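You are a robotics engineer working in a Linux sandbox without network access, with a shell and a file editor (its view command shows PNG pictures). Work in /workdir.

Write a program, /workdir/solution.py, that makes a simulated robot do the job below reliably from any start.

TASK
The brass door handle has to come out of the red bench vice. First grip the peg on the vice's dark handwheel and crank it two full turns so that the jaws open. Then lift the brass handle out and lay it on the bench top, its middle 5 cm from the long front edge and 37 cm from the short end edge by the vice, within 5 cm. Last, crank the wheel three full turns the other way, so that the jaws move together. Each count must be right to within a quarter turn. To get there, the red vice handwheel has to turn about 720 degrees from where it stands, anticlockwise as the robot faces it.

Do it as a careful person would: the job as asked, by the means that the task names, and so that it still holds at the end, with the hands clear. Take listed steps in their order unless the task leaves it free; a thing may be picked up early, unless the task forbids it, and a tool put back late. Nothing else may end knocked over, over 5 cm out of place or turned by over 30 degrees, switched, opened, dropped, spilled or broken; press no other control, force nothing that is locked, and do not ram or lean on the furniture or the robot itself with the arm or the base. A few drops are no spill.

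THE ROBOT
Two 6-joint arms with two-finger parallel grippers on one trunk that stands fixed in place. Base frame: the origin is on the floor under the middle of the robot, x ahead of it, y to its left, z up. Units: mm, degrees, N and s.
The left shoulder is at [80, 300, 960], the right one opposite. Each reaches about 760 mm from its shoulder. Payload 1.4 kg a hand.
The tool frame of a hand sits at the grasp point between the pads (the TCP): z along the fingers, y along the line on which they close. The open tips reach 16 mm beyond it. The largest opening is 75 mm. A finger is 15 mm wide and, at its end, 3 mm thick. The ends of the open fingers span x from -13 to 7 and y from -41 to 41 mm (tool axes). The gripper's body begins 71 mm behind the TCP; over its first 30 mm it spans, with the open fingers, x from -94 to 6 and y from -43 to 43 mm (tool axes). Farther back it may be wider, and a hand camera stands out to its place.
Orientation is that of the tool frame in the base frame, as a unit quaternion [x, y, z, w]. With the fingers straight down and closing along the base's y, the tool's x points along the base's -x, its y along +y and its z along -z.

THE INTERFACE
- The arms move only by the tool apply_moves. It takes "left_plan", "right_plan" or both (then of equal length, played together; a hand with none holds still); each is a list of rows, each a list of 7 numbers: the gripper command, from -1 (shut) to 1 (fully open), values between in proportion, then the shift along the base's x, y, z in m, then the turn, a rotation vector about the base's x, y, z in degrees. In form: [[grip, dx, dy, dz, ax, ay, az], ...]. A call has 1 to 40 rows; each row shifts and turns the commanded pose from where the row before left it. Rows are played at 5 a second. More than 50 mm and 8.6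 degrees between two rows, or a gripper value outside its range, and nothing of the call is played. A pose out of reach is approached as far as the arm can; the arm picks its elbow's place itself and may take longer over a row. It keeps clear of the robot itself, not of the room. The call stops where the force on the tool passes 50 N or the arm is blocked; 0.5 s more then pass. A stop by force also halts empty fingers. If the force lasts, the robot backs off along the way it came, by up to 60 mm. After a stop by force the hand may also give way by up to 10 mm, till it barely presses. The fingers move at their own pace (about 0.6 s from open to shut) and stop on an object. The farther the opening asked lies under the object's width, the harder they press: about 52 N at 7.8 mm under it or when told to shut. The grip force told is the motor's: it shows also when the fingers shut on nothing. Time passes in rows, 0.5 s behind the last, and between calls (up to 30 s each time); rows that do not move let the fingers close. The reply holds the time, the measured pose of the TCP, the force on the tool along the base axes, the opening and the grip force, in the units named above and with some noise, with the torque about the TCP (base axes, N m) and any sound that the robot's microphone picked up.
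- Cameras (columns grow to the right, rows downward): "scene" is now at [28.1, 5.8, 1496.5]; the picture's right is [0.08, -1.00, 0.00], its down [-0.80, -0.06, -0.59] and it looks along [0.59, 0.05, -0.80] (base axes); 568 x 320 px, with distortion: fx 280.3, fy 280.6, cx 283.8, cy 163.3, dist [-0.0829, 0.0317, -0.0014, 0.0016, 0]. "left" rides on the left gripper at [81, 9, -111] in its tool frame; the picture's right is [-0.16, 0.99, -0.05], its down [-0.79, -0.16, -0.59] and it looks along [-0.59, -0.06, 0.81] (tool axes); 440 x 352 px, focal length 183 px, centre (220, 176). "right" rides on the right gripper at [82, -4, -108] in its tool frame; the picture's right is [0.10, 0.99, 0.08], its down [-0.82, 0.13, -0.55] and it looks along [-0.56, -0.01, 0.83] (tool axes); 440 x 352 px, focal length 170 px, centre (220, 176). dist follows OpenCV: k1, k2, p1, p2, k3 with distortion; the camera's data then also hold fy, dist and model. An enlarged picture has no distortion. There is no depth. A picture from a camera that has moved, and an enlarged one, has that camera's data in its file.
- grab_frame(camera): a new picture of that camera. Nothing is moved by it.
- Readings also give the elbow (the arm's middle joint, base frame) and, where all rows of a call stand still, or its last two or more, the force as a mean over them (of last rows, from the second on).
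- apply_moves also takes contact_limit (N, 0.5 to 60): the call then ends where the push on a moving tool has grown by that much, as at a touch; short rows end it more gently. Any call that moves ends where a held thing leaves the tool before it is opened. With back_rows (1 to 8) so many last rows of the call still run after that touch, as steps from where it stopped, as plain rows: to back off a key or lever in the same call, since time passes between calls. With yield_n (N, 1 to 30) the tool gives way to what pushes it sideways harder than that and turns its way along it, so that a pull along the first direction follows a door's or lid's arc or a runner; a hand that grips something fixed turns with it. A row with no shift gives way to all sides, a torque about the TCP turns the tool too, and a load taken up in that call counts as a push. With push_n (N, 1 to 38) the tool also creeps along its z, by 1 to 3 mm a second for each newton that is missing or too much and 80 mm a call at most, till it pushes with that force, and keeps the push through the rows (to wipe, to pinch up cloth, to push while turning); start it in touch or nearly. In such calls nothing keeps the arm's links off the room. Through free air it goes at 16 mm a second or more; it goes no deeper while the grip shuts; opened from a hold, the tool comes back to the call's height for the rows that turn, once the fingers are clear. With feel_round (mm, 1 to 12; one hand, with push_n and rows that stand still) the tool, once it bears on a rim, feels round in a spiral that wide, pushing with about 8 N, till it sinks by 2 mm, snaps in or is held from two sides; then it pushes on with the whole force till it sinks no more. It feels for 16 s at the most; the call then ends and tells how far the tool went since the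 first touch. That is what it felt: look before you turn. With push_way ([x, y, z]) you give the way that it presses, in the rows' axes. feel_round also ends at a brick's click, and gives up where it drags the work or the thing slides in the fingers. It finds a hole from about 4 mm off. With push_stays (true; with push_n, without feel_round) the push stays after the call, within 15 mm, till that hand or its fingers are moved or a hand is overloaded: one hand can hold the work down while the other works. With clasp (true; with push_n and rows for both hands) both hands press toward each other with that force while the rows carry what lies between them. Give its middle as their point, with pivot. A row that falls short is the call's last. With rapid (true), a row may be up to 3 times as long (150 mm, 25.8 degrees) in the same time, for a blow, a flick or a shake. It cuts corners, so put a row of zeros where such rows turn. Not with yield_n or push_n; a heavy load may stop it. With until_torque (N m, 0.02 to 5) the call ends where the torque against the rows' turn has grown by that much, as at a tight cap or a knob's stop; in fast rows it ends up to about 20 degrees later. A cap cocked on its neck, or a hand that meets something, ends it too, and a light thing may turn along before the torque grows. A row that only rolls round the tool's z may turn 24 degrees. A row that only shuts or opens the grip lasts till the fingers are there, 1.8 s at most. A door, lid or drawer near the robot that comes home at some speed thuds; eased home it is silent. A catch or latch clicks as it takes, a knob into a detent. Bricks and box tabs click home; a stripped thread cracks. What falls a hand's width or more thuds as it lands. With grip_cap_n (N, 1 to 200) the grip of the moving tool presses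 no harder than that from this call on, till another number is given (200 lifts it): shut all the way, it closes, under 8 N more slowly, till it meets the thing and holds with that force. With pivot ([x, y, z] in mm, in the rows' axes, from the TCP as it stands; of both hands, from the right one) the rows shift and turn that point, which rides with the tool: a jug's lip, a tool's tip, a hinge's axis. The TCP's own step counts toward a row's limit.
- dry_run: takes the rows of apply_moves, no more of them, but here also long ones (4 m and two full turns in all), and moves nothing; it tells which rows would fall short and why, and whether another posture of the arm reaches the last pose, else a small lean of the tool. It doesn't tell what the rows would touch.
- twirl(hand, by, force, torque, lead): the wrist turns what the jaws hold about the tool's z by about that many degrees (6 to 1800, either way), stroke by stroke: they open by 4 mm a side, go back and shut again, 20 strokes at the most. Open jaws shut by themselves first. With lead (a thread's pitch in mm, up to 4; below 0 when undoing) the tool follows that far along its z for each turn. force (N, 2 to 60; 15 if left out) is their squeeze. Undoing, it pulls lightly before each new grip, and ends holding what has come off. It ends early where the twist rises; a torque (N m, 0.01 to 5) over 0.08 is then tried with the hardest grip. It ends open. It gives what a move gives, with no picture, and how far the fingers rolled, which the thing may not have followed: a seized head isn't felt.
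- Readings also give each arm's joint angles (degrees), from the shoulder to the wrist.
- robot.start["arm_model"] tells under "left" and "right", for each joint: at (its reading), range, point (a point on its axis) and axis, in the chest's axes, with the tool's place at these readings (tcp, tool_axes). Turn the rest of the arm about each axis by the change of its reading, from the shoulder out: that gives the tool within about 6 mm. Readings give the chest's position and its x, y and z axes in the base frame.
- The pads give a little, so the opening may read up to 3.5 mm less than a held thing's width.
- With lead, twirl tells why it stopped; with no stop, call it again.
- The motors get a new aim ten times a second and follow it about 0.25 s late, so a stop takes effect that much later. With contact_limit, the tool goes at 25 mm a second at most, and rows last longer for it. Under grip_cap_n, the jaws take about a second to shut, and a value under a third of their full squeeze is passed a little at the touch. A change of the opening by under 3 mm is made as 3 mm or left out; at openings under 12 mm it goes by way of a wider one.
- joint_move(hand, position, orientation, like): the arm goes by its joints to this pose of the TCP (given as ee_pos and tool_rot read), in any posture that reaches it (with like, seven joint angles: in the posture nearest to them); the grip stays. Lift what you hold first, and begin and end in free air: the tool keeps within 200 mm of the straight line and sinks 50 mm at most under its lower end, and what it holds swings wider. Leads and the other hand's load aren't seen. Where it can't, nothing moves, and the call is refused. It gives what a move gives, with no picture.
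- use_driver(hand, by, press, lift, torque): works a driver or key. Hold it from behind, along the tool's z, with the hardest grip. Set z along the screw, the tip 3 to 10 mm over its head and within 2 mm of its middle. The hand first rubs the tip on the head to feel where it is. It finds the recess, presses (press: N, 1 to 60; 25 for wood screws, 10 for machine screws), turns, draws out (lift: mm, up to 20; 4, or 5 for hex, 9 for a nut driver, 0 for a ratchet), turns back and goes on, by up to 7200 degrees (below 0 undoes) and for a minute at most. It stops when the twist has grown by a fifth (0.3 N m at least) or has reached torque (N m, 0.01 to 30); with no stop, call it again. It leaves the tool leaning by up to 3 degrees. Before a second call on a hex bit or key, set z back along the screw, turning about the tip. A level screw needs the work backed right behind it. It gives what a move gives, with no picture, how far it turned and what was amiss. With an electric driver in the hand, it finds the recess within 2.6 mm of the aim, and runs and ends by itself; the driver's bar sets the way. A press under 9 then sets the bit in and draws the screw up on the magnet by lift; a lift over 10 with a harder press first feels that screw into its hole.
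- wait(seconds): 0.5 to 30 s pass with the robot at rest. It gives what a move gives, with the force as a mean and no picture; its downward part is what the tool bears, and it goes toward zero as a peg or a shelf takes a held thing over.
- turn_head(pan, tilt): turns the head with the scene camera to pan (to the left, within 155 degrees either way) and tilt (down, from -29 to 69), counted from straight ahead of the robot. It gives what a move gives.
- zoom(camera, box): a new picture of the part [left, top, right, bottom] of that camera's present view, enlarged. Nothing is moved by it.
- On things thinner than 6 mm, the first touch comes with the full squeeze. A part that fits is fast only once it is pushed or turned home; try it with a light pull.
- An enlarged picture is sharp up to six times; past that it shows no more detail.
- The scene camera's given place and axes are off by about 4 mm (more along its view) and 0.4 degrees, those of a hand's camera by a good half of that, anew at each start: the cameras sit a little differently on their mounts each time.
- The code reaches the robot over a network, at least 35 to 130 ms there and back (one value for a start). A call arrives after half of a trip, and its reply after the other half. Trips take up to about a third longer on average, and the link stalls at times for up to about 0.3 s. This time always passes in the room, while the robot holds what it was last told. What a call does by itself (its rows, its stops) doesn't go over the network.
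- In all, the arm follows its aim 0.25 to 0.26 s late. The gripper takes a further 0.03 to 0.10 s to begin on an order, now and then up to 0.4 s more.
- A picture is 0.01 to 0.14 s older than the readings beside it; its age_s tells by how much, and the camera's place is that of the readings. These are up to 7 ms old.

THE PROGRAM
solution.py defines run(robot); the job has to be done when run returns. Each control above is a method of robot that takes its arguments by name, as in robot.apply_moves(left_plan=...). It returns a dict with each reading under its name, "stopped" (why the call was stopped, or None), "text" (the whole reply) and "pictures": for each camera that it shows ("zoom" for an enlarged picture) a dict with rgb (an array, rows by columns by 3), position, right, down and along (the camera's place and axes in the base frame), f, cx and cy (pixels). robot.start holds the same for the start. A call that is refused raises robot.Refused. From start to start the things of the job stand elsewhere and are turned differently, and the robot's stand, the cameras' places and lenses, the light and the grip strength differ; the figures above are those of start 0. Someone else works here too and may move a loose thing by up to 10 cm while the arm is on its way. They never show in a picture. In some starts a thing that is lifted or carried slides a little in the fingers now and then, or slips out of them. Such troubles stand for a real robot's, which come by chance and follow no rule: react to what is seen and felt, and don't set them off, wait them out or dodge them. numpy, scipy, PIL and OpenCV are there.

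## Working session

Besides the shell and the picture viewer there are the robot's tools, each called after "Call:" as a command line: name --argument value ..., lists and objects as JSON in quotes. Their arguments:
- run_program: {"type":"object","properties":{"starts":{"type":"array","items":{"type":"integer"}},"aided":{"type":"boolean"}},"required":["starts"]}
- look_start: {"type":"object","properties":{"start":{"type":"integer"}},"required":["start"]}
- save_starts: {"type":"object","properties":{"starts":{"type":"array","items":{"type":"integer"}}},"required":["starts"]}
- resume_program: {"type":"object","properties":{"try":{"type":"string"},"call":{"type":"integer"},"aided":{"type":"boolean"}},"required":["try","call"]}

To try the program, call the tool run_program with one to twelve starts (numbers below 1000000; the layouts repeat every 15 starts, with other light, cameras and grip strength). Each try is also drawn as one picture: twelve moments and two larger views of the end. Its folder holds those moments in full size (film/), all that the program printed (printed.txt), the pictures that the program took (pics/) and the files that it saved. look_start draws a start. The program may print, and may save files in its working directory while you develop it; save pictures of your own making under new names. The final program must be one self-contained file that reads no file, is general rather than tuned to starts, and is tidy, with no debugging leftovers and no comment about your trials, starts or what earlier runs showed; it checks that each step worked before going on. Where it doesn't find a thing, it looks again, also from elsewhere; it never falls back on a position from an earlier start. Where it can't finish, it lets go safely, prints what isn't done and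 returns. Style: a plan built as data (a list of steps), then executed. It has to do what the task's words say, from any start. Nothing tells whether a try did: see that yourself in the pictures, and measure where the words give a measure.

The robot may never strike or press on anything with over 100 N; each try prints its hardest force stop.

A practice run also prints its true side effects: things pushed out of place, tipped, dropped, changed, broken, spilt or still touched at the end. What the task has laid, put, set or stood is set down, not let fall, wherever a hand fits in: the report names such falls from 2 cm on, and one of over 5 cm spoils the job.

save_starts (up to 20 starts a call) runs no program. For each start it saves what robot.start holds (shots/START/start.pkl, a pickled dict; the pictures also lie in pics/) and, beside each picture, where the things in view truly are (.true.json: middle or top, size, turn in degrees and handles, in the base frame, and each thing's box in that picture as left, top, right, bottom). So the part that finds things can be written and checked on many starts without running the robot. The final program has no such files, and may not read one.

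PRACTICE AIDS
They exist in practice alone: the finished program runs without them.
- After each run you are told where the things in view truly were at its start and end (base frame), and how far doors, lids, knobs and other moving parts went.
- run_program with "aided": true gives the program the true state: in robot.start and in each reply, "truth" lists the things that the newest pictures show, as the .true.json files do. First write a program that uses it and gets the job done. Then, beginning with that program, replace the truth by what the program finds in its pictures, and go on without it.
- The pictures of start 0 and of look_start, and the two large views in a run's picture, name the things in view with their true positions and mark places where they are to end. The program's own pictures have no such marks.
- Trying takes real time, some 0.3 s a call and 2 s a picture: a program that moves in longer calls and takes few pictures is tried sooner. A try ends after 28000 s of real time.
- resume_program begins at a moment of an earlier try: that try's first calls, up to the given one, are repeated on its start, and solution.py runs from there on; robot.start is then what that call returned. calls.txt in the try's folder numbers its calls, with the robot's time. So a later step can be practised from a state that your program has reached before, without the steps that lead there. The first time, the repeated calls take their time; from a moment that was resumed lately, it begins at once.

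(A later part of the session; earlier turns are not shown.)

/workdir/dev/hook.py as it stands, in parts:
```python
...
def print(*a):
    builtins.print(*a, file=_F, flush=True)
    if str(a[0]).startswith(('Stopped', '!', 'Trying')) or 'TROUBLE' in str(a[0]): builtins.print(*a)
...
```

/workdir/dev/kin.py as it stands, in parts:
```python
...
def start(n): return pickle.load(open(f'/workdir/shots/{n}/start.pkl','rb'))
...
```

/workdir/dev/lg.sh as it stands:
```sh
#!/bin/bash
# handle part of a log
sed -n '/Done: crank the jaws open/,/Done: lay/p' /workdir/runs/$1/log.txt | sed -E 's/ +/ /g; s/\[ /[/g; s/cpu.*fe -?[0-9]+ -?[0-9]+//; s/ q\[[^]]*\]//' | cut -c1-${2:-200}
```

```bash
cd /workdir; dev/lg.sh 019_start40 400 | sed -n '/#63/,$p' | sed -E "s/ F\[.*gap/ gap/; s/'t: .*//" | cut -c1-150; grep -E '#(6[3-7]) ' runs/019_start40/log.txt | sed -E 's/.*(q\[[^]]*\]).*/\1/' | tr '\n' ' '; cat > solution.py <<'EOF'
def run(robot):
    def go(rows):
        r=robot.apply_moves(right_plan=rows)
        print(r['right_ee_pos'],r['right_joint angles'][3],r['stopped'],[l for l in r['text'].split('\n') if not l.startswith(('left_','right_','t:','chest','head'))])
    print(robot.start['right_ee_pos'],[k for k in robot.start if not k.startswith(('left_','right_'))])
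    go([[-1,0,0,0.01,0,0,0]]*2)
    go([[-1,0,0,0.01,0,0,0]]*5)
    go([[-1,0,0,0,0,0,0]]*2)
    go([[-1,0,0,-0.01,0,0,0]]*5)
    go([[-1,0,0,-0.01,0,0,0]]*2)
EOF
```

```text
 #63 r t133 n1 p[680.6 -10.4 980.5] lag[2.5 1.7 13.2 0.3 -1.7 -0.3] gap 42.1 
 #64 r t134 n1 p[677.4 -15.5 977.9] lag[5.5 7. 21.8 2.1 -3.3 0.3] gap 42.1 
 #65 r t135 n3 p[679.5 -12.9 983.4] lag[0. 0. 0. 0. 0. 0.] gap: 74.5\nleft_grasp_force: 0.0\nl')
 #66 r t137 n9 p[677.3 -12.3 1012. ] lag[0. 0. 0. 0. 0. 0.] gap: 74.5\nleft_grasp_force: 0.1\nle')
<lift_handle>  h[0.4 -31.9 9.8 -3.1 0.9 0.9] hb[676.6 71. 957.4] 
 #67 r t139 n11 p[660.9 -204.3 1099.4] lag[-1.2 -0.8 -25. -2.2 2.3 1.9] gap 42.1 
 #68 r t142 n9 p[660.3 -205.4 971.2] lag[-0.6 0.3 -27.3 -2. 2.1 1.7] gap 42.1 
 #69 r t143 n3 p[656.8 -205.3 944.8] lag[0.3 -0.9 -32. -2.4 2.9 1.4] gap 42.1 
 #70 r t144 n1 p[654.1 -205.5 930.3] lag[3.3 -1.9 -27.6 -2.6 2.3 1.1] gap 42.1 
 #71 r t145 n2 p[654.2 -205.4 922.7] lag[2.9 -1.4 -11.2 -1.6 0.4 1.3] gap 42.1 
 #72 r t146 n3 p[661.5 -203. 946.9] lag[-4.4 -3.8 -35.4 -3.2 4.4 1. ] gap 54.2 
 #73 r t149 n13 p[629.8 -219.3 1043.8] lag[-9.6 -3. -42.9 -4.2 5.4 1.2] gap 54.2 
<let_go>  h[189.3 -36.5 -27.6 -11.5 -0.2 -1.1] hb[662.8 -124.4 918.6] 
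<lay_handle>  h[189.3 -36.5 -27.6 -11.5 -0.2 -1.1] hb[662.8 -124.4 918.6] 
 #74 r t153 n17 p[338.5 -486.1 1094.1] lag[-8. -3.2 -45. -7.2 1.4 -0.9] gap 74.9 
<find_handle> TROUBLE the right arm was stopped on its way
<let_go>  h[189.3 -36.5 -27.6 -11.5 -0.2 -1.1] hb[662.8 -124.4 918.6] 
 #75 r t154 n1 p[338.5 -486. 1094.1] lag[-8. -3.3 -45. -7.2 1.4 -0.9] gap 74.9 
Stopped: the right arm was stopped on its way. Not done: lay the handle on the bench; crank the jaws together by three turns; see that the handle stil
```

Call:
resume_program --try "019_start40" --call 64 --aided true

```text
start 40: the program ran to its end; ended at 139 s after 5 calls; force stops 0; side effects: brass handle is still touched; picture: runs/020_start40/film.png
truly, at the start (base frame, mm): red vice handwheel middle [565.0, 71.0, 955.0], turned to 1740.0 degrees (shut 0.0, open 3600.0); brass door handle middle [676.0, 71.0, 962.0], turned 87.0 degrees; main bench top [1003.0, -895.0, 891.0], turned -93.0 degrees; red vice jaw middle [665.0, 71.0, 969.0], slid to 29.6 (shut 0.0, open 61.0); spanners drawer middle [751.0, -94.0, 753.0], slid to 0.0 (shut 0.0, open 347.0)
truly, at the end (base frame, mm): red vice handwheel middle [553.0, 72.0, 954.0], turned to 2455.7 degrees (shut 0.0, open 3600.0); brass door handle middle [687.0, 77.0, 964.0], turned 86.0 degrees; main bench top [1003.0, -895.0, 891.0], turned -93.0 degrees; red vice jaw middle [653.0, 72.0, 969.0], slid to 41.8 (shut 0.0, open 61.0); spanners drawer middle [751.0, -94.0, 753.0], slid to 0.0 (shut 0.0, open 347.0); oak batten middle [960.0, 101.0, 926.0], turned -96.0 degrees; skate wheel middle [952.0, -248.0, 903.0], turned 57.0 degrees; second skate wheel bearing middle [941.0, -349.0, 918.0], slid to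 0.0 (shut 0.0, open 7.0); skate wheel middle [941.0, -349.0, 903.0], turned 166.0 degrees; blue workshop rag middle [1109.0, 104.0, 891.0], its own corners [[1206.0, -7.0, 891.0], [1221.0, 194.0, 891.0], [1019.0, 210.0, 892.0], [1004.0, 9.0, 892.0]], 100% lying open; oil can middle [1143.0, -104.0, 985.0], turned -153.0 degrees
truly, parts that move: red vice handwheel turns from 0 (shut) to 3600 (open) degrees: 1740 at the start, 1740 to 2455.7 on the way, 2455.7 at the end; red vice jaw slides from 0 (shut) to 61 (open) mm: 29.6 at the start, 29.6 to 41.8 on the way, 41.8 at the end; spanners drawer slides from 0 (shut) to 347 (open) mm: 0 at the start, 0 to 0 on the way, 0 at the end; second skate wheel bearing slides from 0 (shut) to 7 (open) mm: 0 at the start, 0 to 0 on the way, 0 at the end
[678.9, -16.5, 970.3] ['stopped', 'text', 't', "right joints allow a turn about the tool's z of", 'chest position', 'chest axes', 'head pan, tilt', 'truth', 'pictures', 'arm_model']
[680.8, -14.0, 975.9] 15.4 None ['right hand out of reach, approached as far as the arm can: row 1 (row 1: the arm is stretched; short by 9.0 mm and 0.0 degrees)', "right joints allow a turn about the tool's z of: [10.0, 0.0]"]
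[681.1, -14.1, 978.5] 17.3 None ['right hand out of reach, approached as far as the arm can: row 1 (row 1: the arm is stretched; short by 7.0 mm and 0.0 degrees)', "right joints allow a turn about the tool's z of: [10.0, 0.0]"]
[681.1, -14.1, 978.2] 17.3 None ["right joints allow a turn about the tool's z of: [10.0, 0.0]"]
[688.7, -9.0, 964.8] 42.4 None ["right joints allow a turn about the tool's z of: [10.0, -20.0]"]
[692.3, -6.6, 960.4] 47.0 None ["right joints allow a turn about the tool's z of: [10.0, -30.0]"]
```

```bash
cd /workdir/dev && ls -la && cat mk.sh && wc -l p*.py && cat p1_geom.py
```

```text
total 1344
drwxr-xr-x 2 agent agent    4096 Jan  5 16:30 .
drwxr-xr-x 7 agent agent    4096 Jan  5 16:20 ..
-rw-r--r-- 1 agent agent     163 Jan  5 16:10 a.txt
-rw-r--r-- 1 agent agent     200 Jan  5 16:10 b.txt
-rw-r--r-- 1 agent agent    2741 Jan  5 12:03 base.py
-rw-r--r-- 1 agent agent    1062 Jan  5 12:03 e1.py
-rw-r--r-- 1 agent agent    1226 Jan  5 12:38 e2.py
-rw-r--r-- 1 agent agent    1546 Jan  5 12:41 e3.py
-rw-r--r-- 1 agent agent     321 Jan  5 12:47 e4.py
-rw-r--r-- 1 agent agent    1255 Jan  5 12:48 e5.py
-rw-r--r-- 1 agent agent     278 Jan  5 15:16 ed.py
-rwxr-xr-x 1 agent agent     556 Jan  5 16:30 gl.sh
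-rw-r--r-- 1 agent agent    3341 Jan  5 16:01 hook.py
-rw-r--r-- 1 agent agent    2101 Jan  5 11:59 kin.py
-rwxr-xr-x 1 agent agent     209 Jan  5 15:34 lg.sh
-rw-r--r-- 1 agent agent    1094 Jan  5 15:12 lib.py
-rwxr-xr-x 1 agent agent     181 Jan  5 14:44 mk.sh
-rw-r--r-- 1 agent agent     565 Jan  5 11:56 mont.py
-rw-r--r-- 1 agent agent 1129555 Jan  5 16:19 o.png
-rw-r--r-- 1 agent agent    9578 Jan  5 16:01 p1_geom.py
-rw-r--r-- 1 agent agent   20156 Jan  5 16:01 p2_see.py
-rw-r--r-- 1 agent agent    7475 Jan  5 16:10 p3_arm.py
-rw-r--r-- 1 agent agent   11685 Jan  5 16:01 p4_job.py
-rw-r--r-- 1 agent agent   11241 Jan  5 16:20 p5_handle.py
-rw-r--r-- 1 agent agent    1176 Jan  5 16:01 p6_plan.py
-rw-r--r-- 1 agent agent    1209 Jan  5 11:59 reach.py
-rw-r--r-- 1 agent agent     804 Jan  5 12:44 reach2.py
-rw-r--r-- 1 agent agent     870 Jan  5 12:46 reach3.py
-rw-r--r-- 1 agent agent     900 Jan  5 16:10 sm.py
-rw-r--r-- 1 agent agent    1282 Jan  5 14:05 t1.py
-rw-r--r-- 1 agent agent     837 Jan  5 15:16 t10.py
-rw-r--r-- 1 agent agent     944 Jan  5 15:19 t11.py
-rw-r--r-- 1 agent agent     821 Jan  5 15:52 t12.py
-rw-r--r-- 1 agent agent    1497 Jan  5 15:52 t13.py
-rw-r--r-- 1 agent agent     433 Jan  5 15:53 t14.py
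-rw-r--r-- 1 agent agent     624 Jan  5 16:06 t15.py
-rw-r--r-- 1 agent agent     474 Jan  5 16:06 t16.py
-rw-r--r-- 1 agent agent     788 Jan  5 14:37 t2.py
-rw-r--r-- 1 agent agent    1608 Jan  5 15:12 t3.py
-rw-r--r-- 1 agent agent     450 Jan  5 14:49 t4.py
-rw-r--r-- 1 agent agent     759 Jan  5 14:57 t5.py
-rw-r--r-- 1 agent agent     631 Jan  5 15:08 t6.py
-rw-r--r-- 1 agent agent    1272 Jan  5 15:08 t7.py
-rw-r--r-- 1 agent agent    2204 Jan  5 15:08 t8.py
-rw-r--r-- 1 agent agent     577 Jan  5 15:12 t9.py
-rw-r--r-- 1 agent agent     797 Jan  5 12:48 v4.py
-rw-r--r-- 1 agent agent    3087 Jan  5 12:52 vis0.py
-rw-r--r-- 1 agent agent    7343 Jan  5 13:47 vis1.py
#!/bin/bash
# usage: mk.sh [hook.py ...]
cd /workdir/dev; cat p[0-9]_*.py "$@" > ../solution.py; python3 -m py_compile ../solution.py && wc -l ../solution.py; rm -rf ../__pycache__
  255 p1_geom.py
  384 p2_see.py
  163 p3_arm.py
  261 p4_job.py
  248 p5_handle.py
   32 p6_plan.py
 1343 total
"""Crank the bench vice open, lay its brass handle on the bench, crank it shut.

An outline model of the vice, the handle and the bench corner is fitted to the
pictures. The head camera tells where things are; each hand's camera tells how
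far that hand is from its readings. The job itself is the list PLAN at the end.

Units are mm and degrees. A pose is a 4 x 4 matrix; a step is six numbers, a
shift and a rotation vector. The vice frame has its origin on the screw's axis
at the fixed jaw's face: x to the right, y away from the wheel, z up.
"""
import contextlib
import copy
import functools
import itertools
from dataclasses import dataclass, field, replace

import cv2
import numpy as np
from scipy.spatial import ConvexHull
from scipy.spatial.transform import Rotation


class Trouble(Exception):
    """A step did not work."""


class Mishap(Trouble):
    """Something went wrong that another attempt may put right."""


# ------------------------------------------------------------------ geometry

X, Y, Z = np.eye(3)
norm = np.linalg.norm


def unit(vector):
    return np.asarray(vector, float) / norm(vector)


def ramp(value, zero, one):
    return np.clip((value - zero) / (one - zero), 0, 1)


def wrap(angle):
    return (angle + 180) % 360 - 180


def bearing(vector):
    return np.degrees(np.arctan2(vector[1], vector[0]))


def rotation(vector):
    return cv2.Rodrigues(np.radians(np.asarray(vector, float)))[0]


def pose(point=(0, 0, 0), axes=np.eye(3)):
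    matrix = np.eye(4)
    matrix[:3, :3], matrix[:3, 3] = axes, point
    return matrix


def turned(vector):
    return pose(axes=rotation(vector))


def apply(matrix, points):
    return np.asarray(points, float) @ matrix[:3, :3].T + matrix[:3, 3]


def nudge(start, step):
    return pose(start[:3, 3] + step[:3], rotation(step[3:]) @ start[:3, :3])


def step_between(start, end):
    turn = Rotation.from_matrix(end[:3, :3] @ start[:3, :3].T)
    return np.r_[end[:3, 3] - start[:3, 3], turn.as_rotvec(degrees=True)]


def line(start, end, shift=25, turn=10):
    """Poses after start up to end, no farther apart than shift and turn."""
    step = step_between(start, end)
    count = int(max(norm(step[:3]) / shift, norm(step[3:]) / turn)) + 1
    return [nudge(start, step * (i + 1) / count) for i in range(count)]


def raised(start, height):
    return pose(height * Z) @ start


def drawn_back(tool, distance):
    return tool @ pose(-distance * Z)


# -------------------------------------------------------------------- shapes
# The proportions of the things. Their common size is measured at each start.

PITCH = 6            # jaw travel per turn of the wheel
CRANK_RADIUS = 42
PEG_RADIUS = 10
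PEG_END = -159       # y of the peg's free end when the jaws are shut
JAW_TOP = 66
BENCH_TOP = -60
HALF_LENGTH = 100    # of the handle
FOOT_AT = 80         # from the handle's middle to the middle of a foot
HALF_HEIGHT = 17     # of the handle on its feet
HALF_WIDTH = 14
BAR_AT = 11          # height of the bar's axis over the handle's middle


def box(x, y, z, radius=0):
    """Corner points of a box with rounded edges."""
    low, high = np.array([x, y, z], float).T
    bulge = np.array([unit(d) for d in itertools.product((0, 1), repeat=3) if any(d)])
    corner = (high - low) / 2 - radius + radius * (bulge if radius else bulge[:1])
    return np.vstack([(low + high) / 2 + corner * signs
                      for signs in itertools.product((-1, 1), repeat=3)])


def cylinder(axis, span, radius, centre=(0, 0), sides=28):
    angles = np.linspace(0, 2 * np.pi, sides, endpoint=False)
    ring = centre + radius * np.c_[np.cos(angles), np.sin(angles)]
    return np.vstack([np.insert(ring, axis, end, axis=1) for end in span])


class Part:
    """A convex piece of one colour that moves with its group."""

    def __init__(self, group, colour, points):
        self.group, self.colour, self.points = group, colour, points
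        self.faces = np.unique(ConvexHull(points).equations.round(5), axis=0)

    def distance(self, points):
        """Least distance of the points (group's frame) from the piece."""
        return (points @ self.faces[:, :3].T + self.faces[:, 3]).max(axis=1).min()

    def depths(self, eye, rays):
        """Where each ray (group's frame) enters the piece; inf for a miss."""
        slope = rays @ self.faces[:, :3].T + 1e-12
        depth = -(self.faces[:, :3] @ eye + self.faces[:, 3]) / slope
        enter = np.where(slope < 0, depth, 0).max(axis=1)
        leave = np.where(slope > 0, depth, np.inf).min(axis=1)
        return np.where(enter < leave, enter, np.inf)


PARTS = [
    Part("body", "red", cylinder(2, (BENCH_TOP, -42.5), 70, (0, 35))),
    Part("body", "red", box((-34, 34), (7, 126), (-42.5, 23), 8)),
    Part("body", "steel", box((-25, 25), (58, 112), (23, 28))),
    Part("body", "red", box((-50, 50), (4.5, 46), (12.5, 64), 6)),
    Part("body", "dark", box((-50, 50), (0, 4.5), (40, 64.5), 1)),
    Part("slide", "dark", box((-50, 50), (-4.5, 0), (40, 64.5), 1)),
    Part("slide", "red", box((-50, 50), (-39, -4), (-20.5, JAW_TOP), 6)),
    Part("slide", "steel", box((-15, 15), (-5, 50), (-15, 15))),
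    Part("slide", "steel", cylinder(1, (-96, -38), 11, sides=12)),
    Part("slide", "dark", cylinder(1, (-104.5, -96), 54.7)),
    Part("peg", "dark", cylinder(1, (PEG_END, -104), PEG_RADIUS, (CRANK_RADIUS, 0), 16)),
    Part("handle", "brass", box((-HALF_LENGTH, HALF_LENGTH), (-12, 12), (5, HALF_HEIGHT), 4)),
    *(Part("handle", "brass",
           box((x - 10, x + 10), (-HALF_WIDTH, HALF_WIDTH), (-HALF_HEIGHT, 5), 2))
      for x in (-FOOT_AT, FOOT_AT)),
    Part("bench", "wood", box((0, 720), (0, 720), (BENCH_TOP - 40, BENCH_TOP))),
]
WHOLE_BENCH = Part("bench", "wood", box((0, 2400), (0, 900), (-1000, BENCH_TOP)))
VICE = ("body", "slide", "peg")
FIXTURES = VICE + ("bench",)
EVERYTHING = FIXTURES + ("handle",)


def grid(x, y, z, spacing=12):
    """Points that fill a box."""
    lines = [np.linspace(low, high, int((high - low) / spacing) + 2) for low, high in (x, y, z)]
    return np.array(list(itertools.product(*lines)))


def finger_points(gap, side):
    """Points on one finger, in the tool frame."""
    lengths, backs, thicknesses = (-70, -52, -38, 16), (-94, -88, -60, -10), (25, 25, 19, 3)
    return np.array([(x, side * (gap / 2 + y), z) for z in np.linspace(-70, 16, 11)
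                     for x in np.linspace(np.interp(z, lengths, backs), 6, 8)
                     for y in (0, np.interp(z, lengths, thicknesses))])


@functools.lru_cache(None)
def hand_points(gap):
    """Points on the fingers, the palm, the wrist and the camera on its stalk."""
    palm = grid((-94, 6), (-43, 43), (-90, -71), 20)
    wrist = cylinder(2, (-115, -140, -170, -205), 36, (-44, 0), 10)
    stalk = np.linspace((0, 0, -111), (70, 0, -111), 6)
    camera = grid((68, 95), (-18, 18), (-124, -97), 20)
    return np.vstack([finger_points(gap, -1), finger_points(gap, 1), palm, wrist, stalk, camera])


@dataclass(frozen=True, eq=False)
class Scene:
    """What is believed of the vice, the handle and the bench."""

    origin: np.ndarray
    yaw: float
    scale: float = 1.0
    gap: float = 2 * HALF_WIDTH     # between the jaws
    peg: float = 0.0                # anticlockwise from three o'clock, counting whole turns
    front: float = 0.0              # y of the bench's front edge
    end: float = 0.0                # x of the bench's end edge
    handle: np.ndarray = field(default_factory=lambda: pose((0, -18, 10)))

    @property
    def frame(self):
        return pose(self.origin, rotation(self.yaw * Z))

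    def to_base(self, local):
        return self.frame @ pose(self.scale * local[:3, 3], local[:3, :3])

    def to_vice(self, base):
        local = np.linalg.inv(self.frame) @ base
        return pose(local[:3, 3] / self.scale, local[:3, :3])

    def placements(self):
        """For each group, the map from its own frame to the base frame."""
        body = self.frame @ pose(axes=self.scale * np.eye(3))
        slide = body @ pose(-self.gap * Y)
        return {"body": body, "slide": slide, "peg": slide @ turned(-self.peg * Y),
                "handle": body @ self.handle, "bench": body @ pose((self.end, self.front, 0))}

    def point(self, group, point=(0, 0, 0)):
        return apply(self.placements()[group], point)

    def cranked(self, angle):
        return replace(self, peg=self.peg + angle, gap=self.gap + PITCH * angle / 360)

    def changed(self, changes):
        values = {}
        for name, change in changes.items():
            if name == "handle":
                values[name] = nudge(self.handle, change)
            else:
                values[name] = getattr(self, name) + np.squeeze(change)
        return replace(self, **values)

    def depths(self, eye, rays, groups):
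        """For each part and ray from the eye, where the ray enters the part."""
        depths, placed = np.full((len(PARTS), len(rays)), np.inf), self.placements()
        for index, part in enumerate(PARTS):
            if part.group in groups:
                back = np.linalg.inv(placed[part.group])
                depths[index] = part.depths(apply(back, eye), rays @ back[:3, :3].T)
        return depths

    def clearance(self, points, groups=EVERYTHING):
        local = {group: apply(np.linalg.inv(matrix), points)
                 for group, matrix in self.placements().items() if group in groups}
        return self.scale * min(part.distance(local[part.group])
                                for part in PARTS + [WHOLE_BENCH] if part.group in groups)
```

```bash
cd /workdir/dev && cat p3_arm.py
```

```text
# ---------------------------------------------------------------------- arms

WIDE_OPEN = 75
JOINTS = [0, 1, 3, 4, 5, 6]     # the readings that are real joints


class Arm:
    """One arm. Its poses are true ones: the readings plus the error last seen."""

    def __init__(self, robot, side):
        self.robot, self.side, self.reply = robot, side, robot.start
        self.outward = 1 if side == "left" else -1
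        model = robot.start["arm_model"][side]
        chest = pose(robot.start["chest position"], np.transpose(robot.start["chest axes"]))
        self.zero = np.array(model["at"])[JOINTS]
        self.lowest, self.highest = np.array(model["range"])[JOINTS].T
        self.pivots = apply(chest, model["point"])[JOINTS]
        self.axes = [chest[:3, :3] @ unit(model["axis"][i]) for i in JOINTS]
        self.model_tool = chest @ pose(model["tcp"], np.transpose(model["tool_axes"]))
        self.aim = self.reading         # the commanded pose
        self.error = np.zeros(6)        # from the reading to the true pose
        self.trim = np.zeros(6)         # added to commands against sag and friction
        self.opening = self.gap

    @property
    def reading(self):
        axes = Rotation.from_quat(self.reply[f"{self.side}_tool_rot"]).as_matrix()
        return pose(self.reply[f"{self.side}_ee_pos"], axes)

    @property
    def tool(self):
        return nudge(self.reading, self.error)

    @property
    def gap(self):
        return self.reply[f"{self.side}_finger_gap"]

    @property
    def angles(self):
        return np.array(self.reply[f"{self.side}_joint angles"])[JOINTS]

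    def forward(self, angles):
        """The tool's pose and the joints' points and axes at these angles."""
        moved, points, axes = np.eye(4), [], []
        for point, axis, change in zip(self.pivots, self.axes, angles - self.zero):
            points.append(apply(moved, point))
            axes.append(moved[:3, :3] @ axis)
            turn = rotation(change * axis)
            moved = moved @ pose(point - turn @ point, turn)
        return moved @ self.model_tool, np.array(points), np.array(axes)

    def solve(self, tool, angles=None):
        """Joint angles for a pose and their least room to a limit (-1: out of reach)."""
        wanted = nudge(tool, -self.error)
        if angles is None:
            wrist = apply(wanted, -180 * Z) - self.pivots[0]
            angles = np.array([bearing(wrist) * self.axes[0][2], 20, 100, 0, 90, 0])
        for _ in range(25):
            reached, points, axes = self.forward(angles)
            miss = step_between(reached, wanted) * (1, 1, 1, 3, 3, 3)
            if norm(miss) < 1:
                straight_elbow = angles[2] - 15
                return angles, min(*(angles - self.lowest), *(self.highest - angles), straight_elbow)
            slopes = np.c_[np.radians(np.cross(axes, reached[:3, 3] - points)), 3 * axes]
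            change = np.linalg.solve(slopes @ slopes.T + 0.02 * np.eye(6), slopes @ miss)
            angles = np.clip(angles + change * min(1, 30 / abs(change).max()), self.lowest, self.highest)
        return angles, -1

    def room(self, tools, angles=None):
        """The least room to a joint's limit along these poses."""
        least = np.inf
        for tool in tools:
            angles, room = self.solve(tool, angles)
            least = min(least, room)
            if least < 0:
                break
        return least

    def within_reach(self, tools):
        return [tool for tool in tools if self.room([tool]) > 7]

    def rest_pose(self, swing):
        """High up and swung outward, out of the head camera's way."""
        return pose(self.pivots[0]) @ turned(self.outward * swing * Z) @ pose((330, 0, 130)) @ turned(150 * Y)

    def play(self, steps, **options):
        """Play steps as rows; False if the robot stopped early."""
        grip = 2 * min(self.opening, WIDE_OPEN) / WIDE_OPEN - 1
        for first in range(0, len(steps), 40):
            batch = steps[first:first + 40]
            rows = [np.r_[grip, step[:3] / 1000, step[3:]].tolist() for step in batch]
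            self.reply = self.robot.apply_moves(**{f"{self.side}_plan": rows}, **options)
            for step in batch:
                self.aim = nudge(self.aim, step)
            if self.reply["stopped"] or "out of reach" in self.reply["text"]:
                self.aim = self.reading
                return False
        return True

    def move(self, tools, speed=120, **options):
        """Go through the poses at about that many mm a second."""
        steps, last = [], self.aim
        for tool in tools:
            for command in line(last, nudge(nudge(tool, -self.error), self.trim), speed / 5, 8.5):
                steps.append(step_between(last, command))
                last = command
        return self.play(steps, **options)

    def settle(self, tool, within=2.0, tries=5):
        """Trim the command till the soft arm rests at the pose; return the miss."""
        for _ in range(tries):
            miss = step_between(self.tool, tool)
            if norm(miss[:3]) < within and norm(miss[3:]) < within or norm(self.trim[:3]) > 70:
                break
            self.trim = self.trim + 0.8 * miss
            if not self.move([tool], 60):
                break
        return norm(step_between(self.tool, tool)[:3])

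    def relax(self):
        self.trim = np.zeros(6)

    def lower(self):
        """Go down till something bears the load, so that the soft arm stops following."""
        for _ in range(25):
            if self.reading[2, 3] - self.aim[2, 3] > 8 or not self.play([np.r_[-5 * Z, 0, 0, 0]] * 2):
                break

    def set_fingers(self, opening, rows=3):
        self.opening = opening
        self.play([np.zeros(6)] * rows)

    def route(self, scene, goal):
        """Poses that lead to the goal within reach and clear of the bench and the vice."""
        start, hand = self.tool, hand_points(WIDE_OPEN)
        ends = [min(scene.clearance(apply(tool, hand)) - 8, 30) for tool in (start, goal)]
        halfway = nudge(start, step_between(start, goal) / 2)
        detours = [[]] + [[raised(halfway, up)] for up in (60, 120)]
        detours += [[raised(start, first), raised(goal, last)]
                    for first, last in itertools.product((0, 60, 120), repeat=2)]
        detours += [[raised(start, first), self.rest_pose(swing), raised(goal, last)]
                    for swing, first, last in itertools.product((0, 35), (0, 100), (0, 60))]
        for detour in detours:
            stops = [start, *detour, goal]
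            tools = [tool for a, b in zip(stops, stops[1:]) for tool in line(a, b)]
            needed = [min(30, *(room + 0.15 * norm(tool[:3, 3] - end[:3, 3])
                                for room, end in zip(ends, (start, goal)))) for tool in tools]
            if (all(scene.clearance(apply(tool, hand)) > room for tool, room in zip(tools, needed))
                    and self.room(tools, self.angles) > 1):
                return stops[1:]
        raise Trouble(f"the {self.side} arm has no clear way")

    def travel(self, scene, goal):
        """Take the open, empty hand to the goal."""
        self.relax()
        self.opening = WIDE_OPEN
        for _ in range(2):
            if self.move(self.route(scene, goal)):
                break
        if norm(step_between(self.tool, goal)[:3]) > 25:
            raise Trouble(f"the {self.side} arm was stopped on its way")
```

```bash
cd /workdir/dev && cat p5_handle.py p6_plan.py hook.py
```

```text
# ---------------------------------------------------------------- the handle
# In the vice the handle lies under the jaws' pads and only its ends stick out.
# It is taken by a foot, moved to the middle of the gap and lifted between the pads.

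FOOT_SECTION = np.array([(y * side, z) for y, z in ((HALF_WIDTH, -HALF_HEIGHT), (12, HALF_HEIGHT))
                         for side in (-1, 1)])
BAR_SECTION = np.array(list(itertools.product((-12, 12), (5, HALF_HEIGHT))))
FOOT_SLANTS = (0, 46, 53, 90, 127, 134, 180, 226, 233, 270, 307, 314)   # across faces or diagonals
SPARE = 18          # how much wider than the handle the fingers open
EMPTY = 8           # fingers that are closer than this hold nothing


@dataclass(eq=False)
class Carry:
    """One way to take the handle to its place. Poses of the handle are in the vice frame."""

    along: float        # where on the handle the fingers are
    grip: np.ndarray    # the tool's pose in the handle's frame
    width: float
    merit: float
    arm: Arm = None
    landing: np.ndarray = None

    @property
    def has_turned(self):
        """Whether the fingers' gap tells that the handle has turned between them."""
        return abs(self.arm.gap - self.width) > 5

    def tool(self, scene, handle):
        return scene.to_base(handle @ self.grip)

    def tipped(self, handle, dip, roll=0):
        """The handle turned about the grip: its far end dipped, and rolled along its length."""
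        pivot = apply(handle, self.along * X)
        return pose(pivot) @ turned((roll, -np.sign(self.along) * dip, 0)) @ pose(-pivot) @ handle


def handle_grips():
    """Grips across a foot, across the bar and on a foot's flanks; slanted round the handle, leaning along it."""
    def axes(slant, lean):
        return rotation(slant * X) @ rotation((180 + lean) * Y)

    def either_way(along, height, axes, depth, width, merit):
        for roll in (0, 180):
            yield Carry(along, pose((along, 0, height), axes) @ turned(roll * Z) @ pose((3, 0, depth - 16)),
                        width, merit)

    for along, slant, lean in itertools.product((-FOOT_AT, FOOT_AT), FOOT_SLANTS, range(-60, 61, 5)):
        yield from either_way(along, 0, axes(slant, lean), 12, np.ptp(FOOT_SECTION @ axes(slant, 0)[1:, 1]),
                              (0 if slant % 90 else -8) - abs(lean) / 10)
    for along, slant, lean, depth in itertools.product((-45, 0, 45), range(0, 360, 15), range(-45, 46, 15), (12, 4)):
        yield from either_way(along, BAR_AT, axes(slant, lean), depth, np.ptp(BAR_SECTION @ axes(slant, 0)[1:, 1]),
                              12 + depth - abs(along) - (abs(wrap(4 * slant)) + abs(lean)) / 10)
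    for along, slant in itertools.product((-FOOT_AT, FOOT_AT), range(90, 271, 10)):
        yield from either_way(along, -9, axes(slant, 0) @ rotation(90 * Z), 8, 20, -30)


def levelled(handle, point, yaw=0):
    """The handle level at that point, with the same face up."""
    roll = Rotation.from_matrix(handle[:3, :3]).as_euler("ZYX", degrees=True)[2]
    return pose(point) @ turned(yaw * Z) @ turned(90 * round(roll / 90) * X)


def at_carry_height(scene, handle):
    """The pose raised over the jaws, or just off the bench if the handle is past the vice already."""
    ground = JAW_TOP if scene.handle[0, 3] < 120 else BENCH_TOP + 10
    return raised(handle, ground + HALF_HEIGHT + 22 - handle[2, 3])


def between_jaws(scene):
    x, y, z = apply(scene.handle, np.outer(HandleSearch.STATIONS, X)).T
    return np.any((abs(x) < 55) & (-scene.gap - 5 < y) & (y < 5) & (z < JAW_TOP))


def way_up(scene, carry, bias=0):
    """The handle's poses as it is lifted. The gripped end enters between the pads first."""
    if not between_jaws(scene):
        return [raised(scene.handle, 20), at_carry_height(scene, scene.handle)]
    y, yaw = scene.handle[1, 3], bearing(scene.handle[:, 0])
    centred = nudge(scene.handle, np.r_[0, bias - scene.gap / 2 - y, 0, 0, 0, -yaw])
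    way = [carry.tipped(raised(centred, up), dip) for up, dip in ((10, 6), (28, 10), (48, 10))]
    return way + [at_carry_height(scene, levelled(centred, centred[:3, 3]))]


def landings(scene, carry, goal):
    """Poses in which to set the handle down, tipped a little to keep the hand off the bench."""
    askew = bearing(scene.handle[:, 0])
    for yaw in (0, -20, 20) if abs(askew) < 20 else np.linspace(0, askew, 4):
        handle = levelled(scene.handle, goal + 20 * ramp(abs(yaw), 20, 45) * Y, yaw)
        _, forward, up = (handle @ carry.grip)[:3, 2]
        yield carry.tipped(raised(handle, 5), 2, -np.degrees(np.arctan2(forward, -up)) / 4.5), abs(yaw)


def plan_carry(job, goal):
    """The arm, grip and landing with the most room to take the handle to the goal."""
    scene, options = job.scene, []
    for carry in handle_grips():
        hand, tool = hand_points(round(carry.width + SPARE)), carry.tool(scene, scene.handle)
        if tool[2, 2] > -0.3:
            continue
        shut = hand_points(round(carry.width))
        clear = min(scene.clearance(apply(tool, hand), VICE),
                    scene.clearance(apply(tool, hand), ("bench",)) + 10)
        if clear < 4:
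            continue
        tools = [drawn_back(tool, 70), tool] + [carry.tool(scene, h) for h in way_up(scene, carry)]
        clear = min(clear, *(scene.clearance(apply(t, shut), VICE) for t in (drawn_back(tool, 30), *tools[:4])))
        for landing, askew in landings(scene, carry, goal):
            last = carry.tool(scene, landing)
            least = min(clear, scene.clearance(apply(last, hand), VICE),
                        scene.clearance(apply(last, shut[shut[:, 2] < -30]), ("bench",)) + 6)
            if least > 4:
                stops = tools + [carry.tool(scene, at_carry_height(scene, landing)), last]
                merit = carry.merit + 2 * min(least, 17) - askew
                options += [(replace(carry, merit=merit, arm=arm, landing=landing), stops) for arm in job.arms]
    best, best_merit = None, -np.inf
    for carry, stops in sorted(options, key=lambda option: -option[0].merit):
        if carry.merit + 20 <= best_merit:
            break
        room = min(carry.arm.room(stops), 20)
        if room > 4 and carry.merit + room > best_merit:
            best, best_merit = carry, carry.merit + room
    if best is None:
        raise Trouble("no arm can take the handle to its place")
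    return best


def find_handle(job):
    """Seek the handle where it was last, then all round."""
    for reach, height in ((18, 260), (270, 440)):
        for view in job.looks(job.scene.point("handle"), height):
            _, (view,) = refine(job.scene, [view], {}, FIXTURES)
            scene = seek_handle(view, job.scene, reach)
            if scene is not None:
                job.scene = scene
                return view
    raise Trouble("the handle is not in sight")


def grip_handle(job, carry):
    arm, tool = carry.arm, carry.tool(job.scene, job.scene.handle)
    point = job.scene.point("handle", 0.5 * carry.along * X)
    groups = (*VICE, "handle") if norm(tool[:3, 3] - job.scene.origin) < 130 else ("handle",)
    calibrate(job, arm, [drawn_back(tool, 70), drawn_back(tool, 100)], groups, point,
              {"handle": (4, 3, 1, 3, 2, 2)})
    tool = carry.tool(job.scene, job.scene.handle)
    arm.opening = carry.width + SPARE
    for short in (40, 0):
        arm.move([drawn_back(tool, short)], 50)
        if arm.settle(drawn_back(tool, short), 2.5, 3) > 9:
            raise Mishap("the hand did not get to the handle")
    arm.set_fingers(0, 4)
    leeway = 5 if abs(carry.along) == FOOT_AT else 16       # the bar may turn to lie flat on the pads
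    if arm.gap < EMPTY or abs(arm.gap - carry.width * job.scene.scale) > leeway:
        raise Mishap("the fingers did not get a good hold of the handle")
    job.carry, job.laid = replace(carry, width=arm.gap), False


def end_carry(job):
    """Note where the handle left the hand."""
    handle = job.scene.to_vice(job.carry.arm.tool) @ np.linalg.inv(job.carry.grip)
    job.scene, job.carry = replace(job.scene, handle=handle), None


def carry_to(job, handle, speed=50, within=3, tries=3):
    """Bring the held handle to that pose; return how far it stays off."""
    carry, arm = job.carry, job.carry.arm
    tool = carry.tool(job.scene, handle)
    miss = arm.settle(tool, within, tries * arm.move([tool], speed))
    if arm.gap < EMPTY:
        end_carry(job)
        raise Mishap("the handle slipped out of the fingers")
    return miss


def lift_handle(job):
    """Lift the handle clear; if it catches under a pad, lower it and try a little to the side."""
    arm = job.carry.arm
    for bias in (0, 5, -5):
        first, *others = way_up(job.scene, job.carry, bias)
        carry_to(job, first, 40, 2.5, 7)
        trim = arm.trim
        for handle in others:
            if carry_to(job, handle, within=4) > 8 and arm.reply[f"{arm.side}_force"][2] < -9:
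                arm.trim = trim
                break
        else:
            return
    raise Mishap("the handle catches in the vice")


def lay_handle(job):
    carry = job.carry
    carry_to(job, at_carry_height(job.scene, carry.landing), 100, tries=0)
    if not carry.has_turned:
        carry_to(job, raised(carry.landing, 20), 80, 5, 2)
    if not carry.has_turned:
        carry.arm.relax()
        carry_to(job, carry.landing, 35, tries=0)
    let_go(job)


def set_down(job):
    """Lower the handle till it rests. If it hangs by one end, lay it over away from the vice."""
    arm, away = job.carry.arm, job.scene.frame[:3, 0]
    arm.lower()
    height = job.scene.clearance([arm.tool[:3, 3]], FIXTURES) - HALF_HEIGHT
    if height > 30 and arm.gap > EMPTY:
        arc = [np.sin(angle) * away + (np.cos(angle) - 1) * Z for angle in np.radians((30, 60, 90))]
        arm.relax()
        arm.move([pose(height * shift) @ arm.tool for shift in arc], 40)
    job.laid = arm.gap > EMPTY
    end_carry(job)


def let_go(job):
    """Set down what is held, open the fingers and draw the hands back."""
    if job.carry:
        set_down(job)
    for arm in job.arms:
        near = job.scene.clearance(apply(arm.tool, hand_points(WIDE_OPEN))) < 25
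        if near or arm.opening < WIDE_OPEN - 2:
            arm.relax()
            arm.set_fingers(max(arm.opening, arm.gap + 12))
            arm.move([drawn_back(arm.tool, 25), raised(drawn_back(arm.tool, 60), 15)], 40)


def move_handle(job, from_front, from_end):
    """Lay the handle on the bench, its middle that far from the two edges, unless it lies there."""
    scene = job.scene
    goal = np.array([scene.end + from_end / scene.scale, scene.front + from_front / scene.scale,
                     BENCH_TOP + HALF_HEIGHT])
    for attempts_left in reversed(range(ATTEMPTS + 1)):
        find_handle(job)
        off = norm(job.scene.handle[:3, 3] - goal)
        if job.laid and off < 30:
            return
        if not attempts_left:
            raise Trouble(f"the handle is {off:.0f} mm from its place")
        try:
            grip_handle(job, plan_carry(job, goal))
            lift_handle(job)
            lay_handle(job)
        except Mishap as mishap:
            print(f"Trying again: {mishap}")
            let_go(job)


# ------------------------------------------------------------------ the plan

HANDLE_PLACE = {"from_front": 50, "from_end": 370}
PLAN = [
    ("find the vice", find_vice, {}),
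    ("survey the vice, the handle and the bench", survey, {}),
    ("measure their size and distance", measure, {}),
    ("crank the jaws open by two turns", crank, {"turns": 2}),
    ("lay the handle on the bench", move_handle, HANDLE_PLACE),
    ("crank the jaws together by three turns", crank, {"turns": -3}),
    ("see that the handle still lies in its place", move_handle, HANDLE_PLACE),
]


def stand_down(job):
    """Set down what is held and take the hands clear."""
    if job.scene is not None:
        with contextlib.suppress(Trouble, job.robot.Refused):
            let_go(job)
            job.rest_hands()


def run(robot):
    job = Job(robot)
    for number, (name, step, arguments) in enumerate(PLAN):
        try:
            step(job, **arguments)
        except (Trouble, robot.Refused) as trouble:
            stand_down(job)
            print(f"Stopped: {trouble}. Not done:", "; ".join(entry[0] for entry in PLAN[number:]))
            return
        print(f"Done: {name}")


# ===== DEV HOOK =====
import pickle, time as _time
from PIL import Image as _Image
np.set_printoptions(precision=1, suppress=True, linewidth=200)
_LOG = []
_JOB = []
def _draw(view, scene):
    o = Outline(view, scene, set(EVERYTHING) - ({'bench'} if view.on_hand else set())); w = o.match(3); d = norm(o.targets - o.pixels, axis=1)
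    im = view.rgb.copy(); im[view.free == 0] = im[view.free == 0] * 0.7
    for p, ok in zip(o.pixels, (d < 1.6) & (w > .15)): cv2.circle(im, (int(p[0] + .5), int(p[1] + .5)), 1, (0, 255, 0) if ok else (0, 128, 255), -1)
    return im
def _sc(s):
    return f"o{s.origin} yaw {s.yaw:.1f} s {s.scale:.3f} gap {s.gap:.1f} peg {s.peg:.0f} fe {s.front:.0f} {s.end:.0f} h{step_between(np.eye(4), s.handle)} hb{s.point('handle')}"
def _wrap(name):
    f = globals()[name]
    def g(job, *a, **k):
        t = _time.process_time()
        try:
            r = f(job, *a, **k)
        except Trouble as e:
            print(f"<{name}> TROUBLE {e}"); raise
        print(f"<{name}> cpu {_time.process_time() - t:.1f}", _sc(job.scene) if job.scene else None, r if isinstance(r, (bool, np.bool_, float, str)) else '')
        if isinstance(r, View):
            print('   err', r.error, 'agree', [round(float(agreement(r, job.scene, (g,))), 2) for g in EVERYTHING])
            _Image.fromarray(_draw(r, job.scene)).save(f'fit{len(_LOG):02d}.png')
        if isinstance(r, Carry): print('   carry', r.arm.side, r.along, round(r.width), round(r.merit), r.grip[:3, 2] * 100, r.grip[:3, 0] * 100)
        _LOG.append((name, dict(job.scene.__dict__) if job.scene else None, [(a.error, a.trim, a.aim, a.opening) for a in job.arms], _N[0]))
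        return r
    globals()[name] = g
    for i, e in enumerate(PLAN):
        if e[1] is f: PLAN[i] = (e[0], g, e[2])
for _n in "find_vice survey overview measure read_wheel calibrate make_stroke crank grip_handle lift_handle lay_handle see_handle find_handle plan_carry let_go".split():
    if _n in globals(): _wrap(_n)
_play = Arm.play
def _play2(self, steps, **o):
    r = _play(self, steps, **o)
    R = self.reply
    print(f"  #{_N[0]} {self.side[0]} t{R['t']:.0f} n{len(steps)} p{self.tool[:3,3]} lag{step_between(self.reading, self.aim)} F{np.array(R[self.side+'_force'])} M{np.array(R[self.side+'_moment'])*100} gap {self.gap} q{self.angles.round()}", '' if r else ('STOP', R['stopped'], R['text'][:200]))
    return r
Arm.play = _play2
_N = [0]
_PICS = []
class _Spy:
    def __init__(s, r): s.r = r; s.start = r.start; s.Refused = r.Refused
    def __getattr__(s, n):
        def f(**k):
            _N[0] += 1
            r = getattr(s.r, n)(**k)
            if r.get('pictures'): _PICS.append((_N[0], r['pictures'], r.get('truth'), [(a.reading, a.gap, a.error) for a in _JOB[0].arms]))
            return r
        return f
_init = Job.__init__
def _init2(self, robot):
    _init(self, robot); _JOB.append(self)
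Job.__init__ = _init2
import builtins
_F = open('log.txt', 'w')
def print(*a):
    builtins.print(*a, file=_F, flush=True)
    if str(a[0]).startswith(('Stopped', '!', 'Trying')) or 'TROUBLE' in str(a[0]): builtins.print(*a)
_run = run
def run(robot):
    try: _run(_Spy(robot))
    except Exception:
        import traceback; print('! CRASH', traceback.format_exc()[-500:])
    finally: pickle.dump((_LOG, _PICS, robot.start), open('out.pkl', 'wb'))
```

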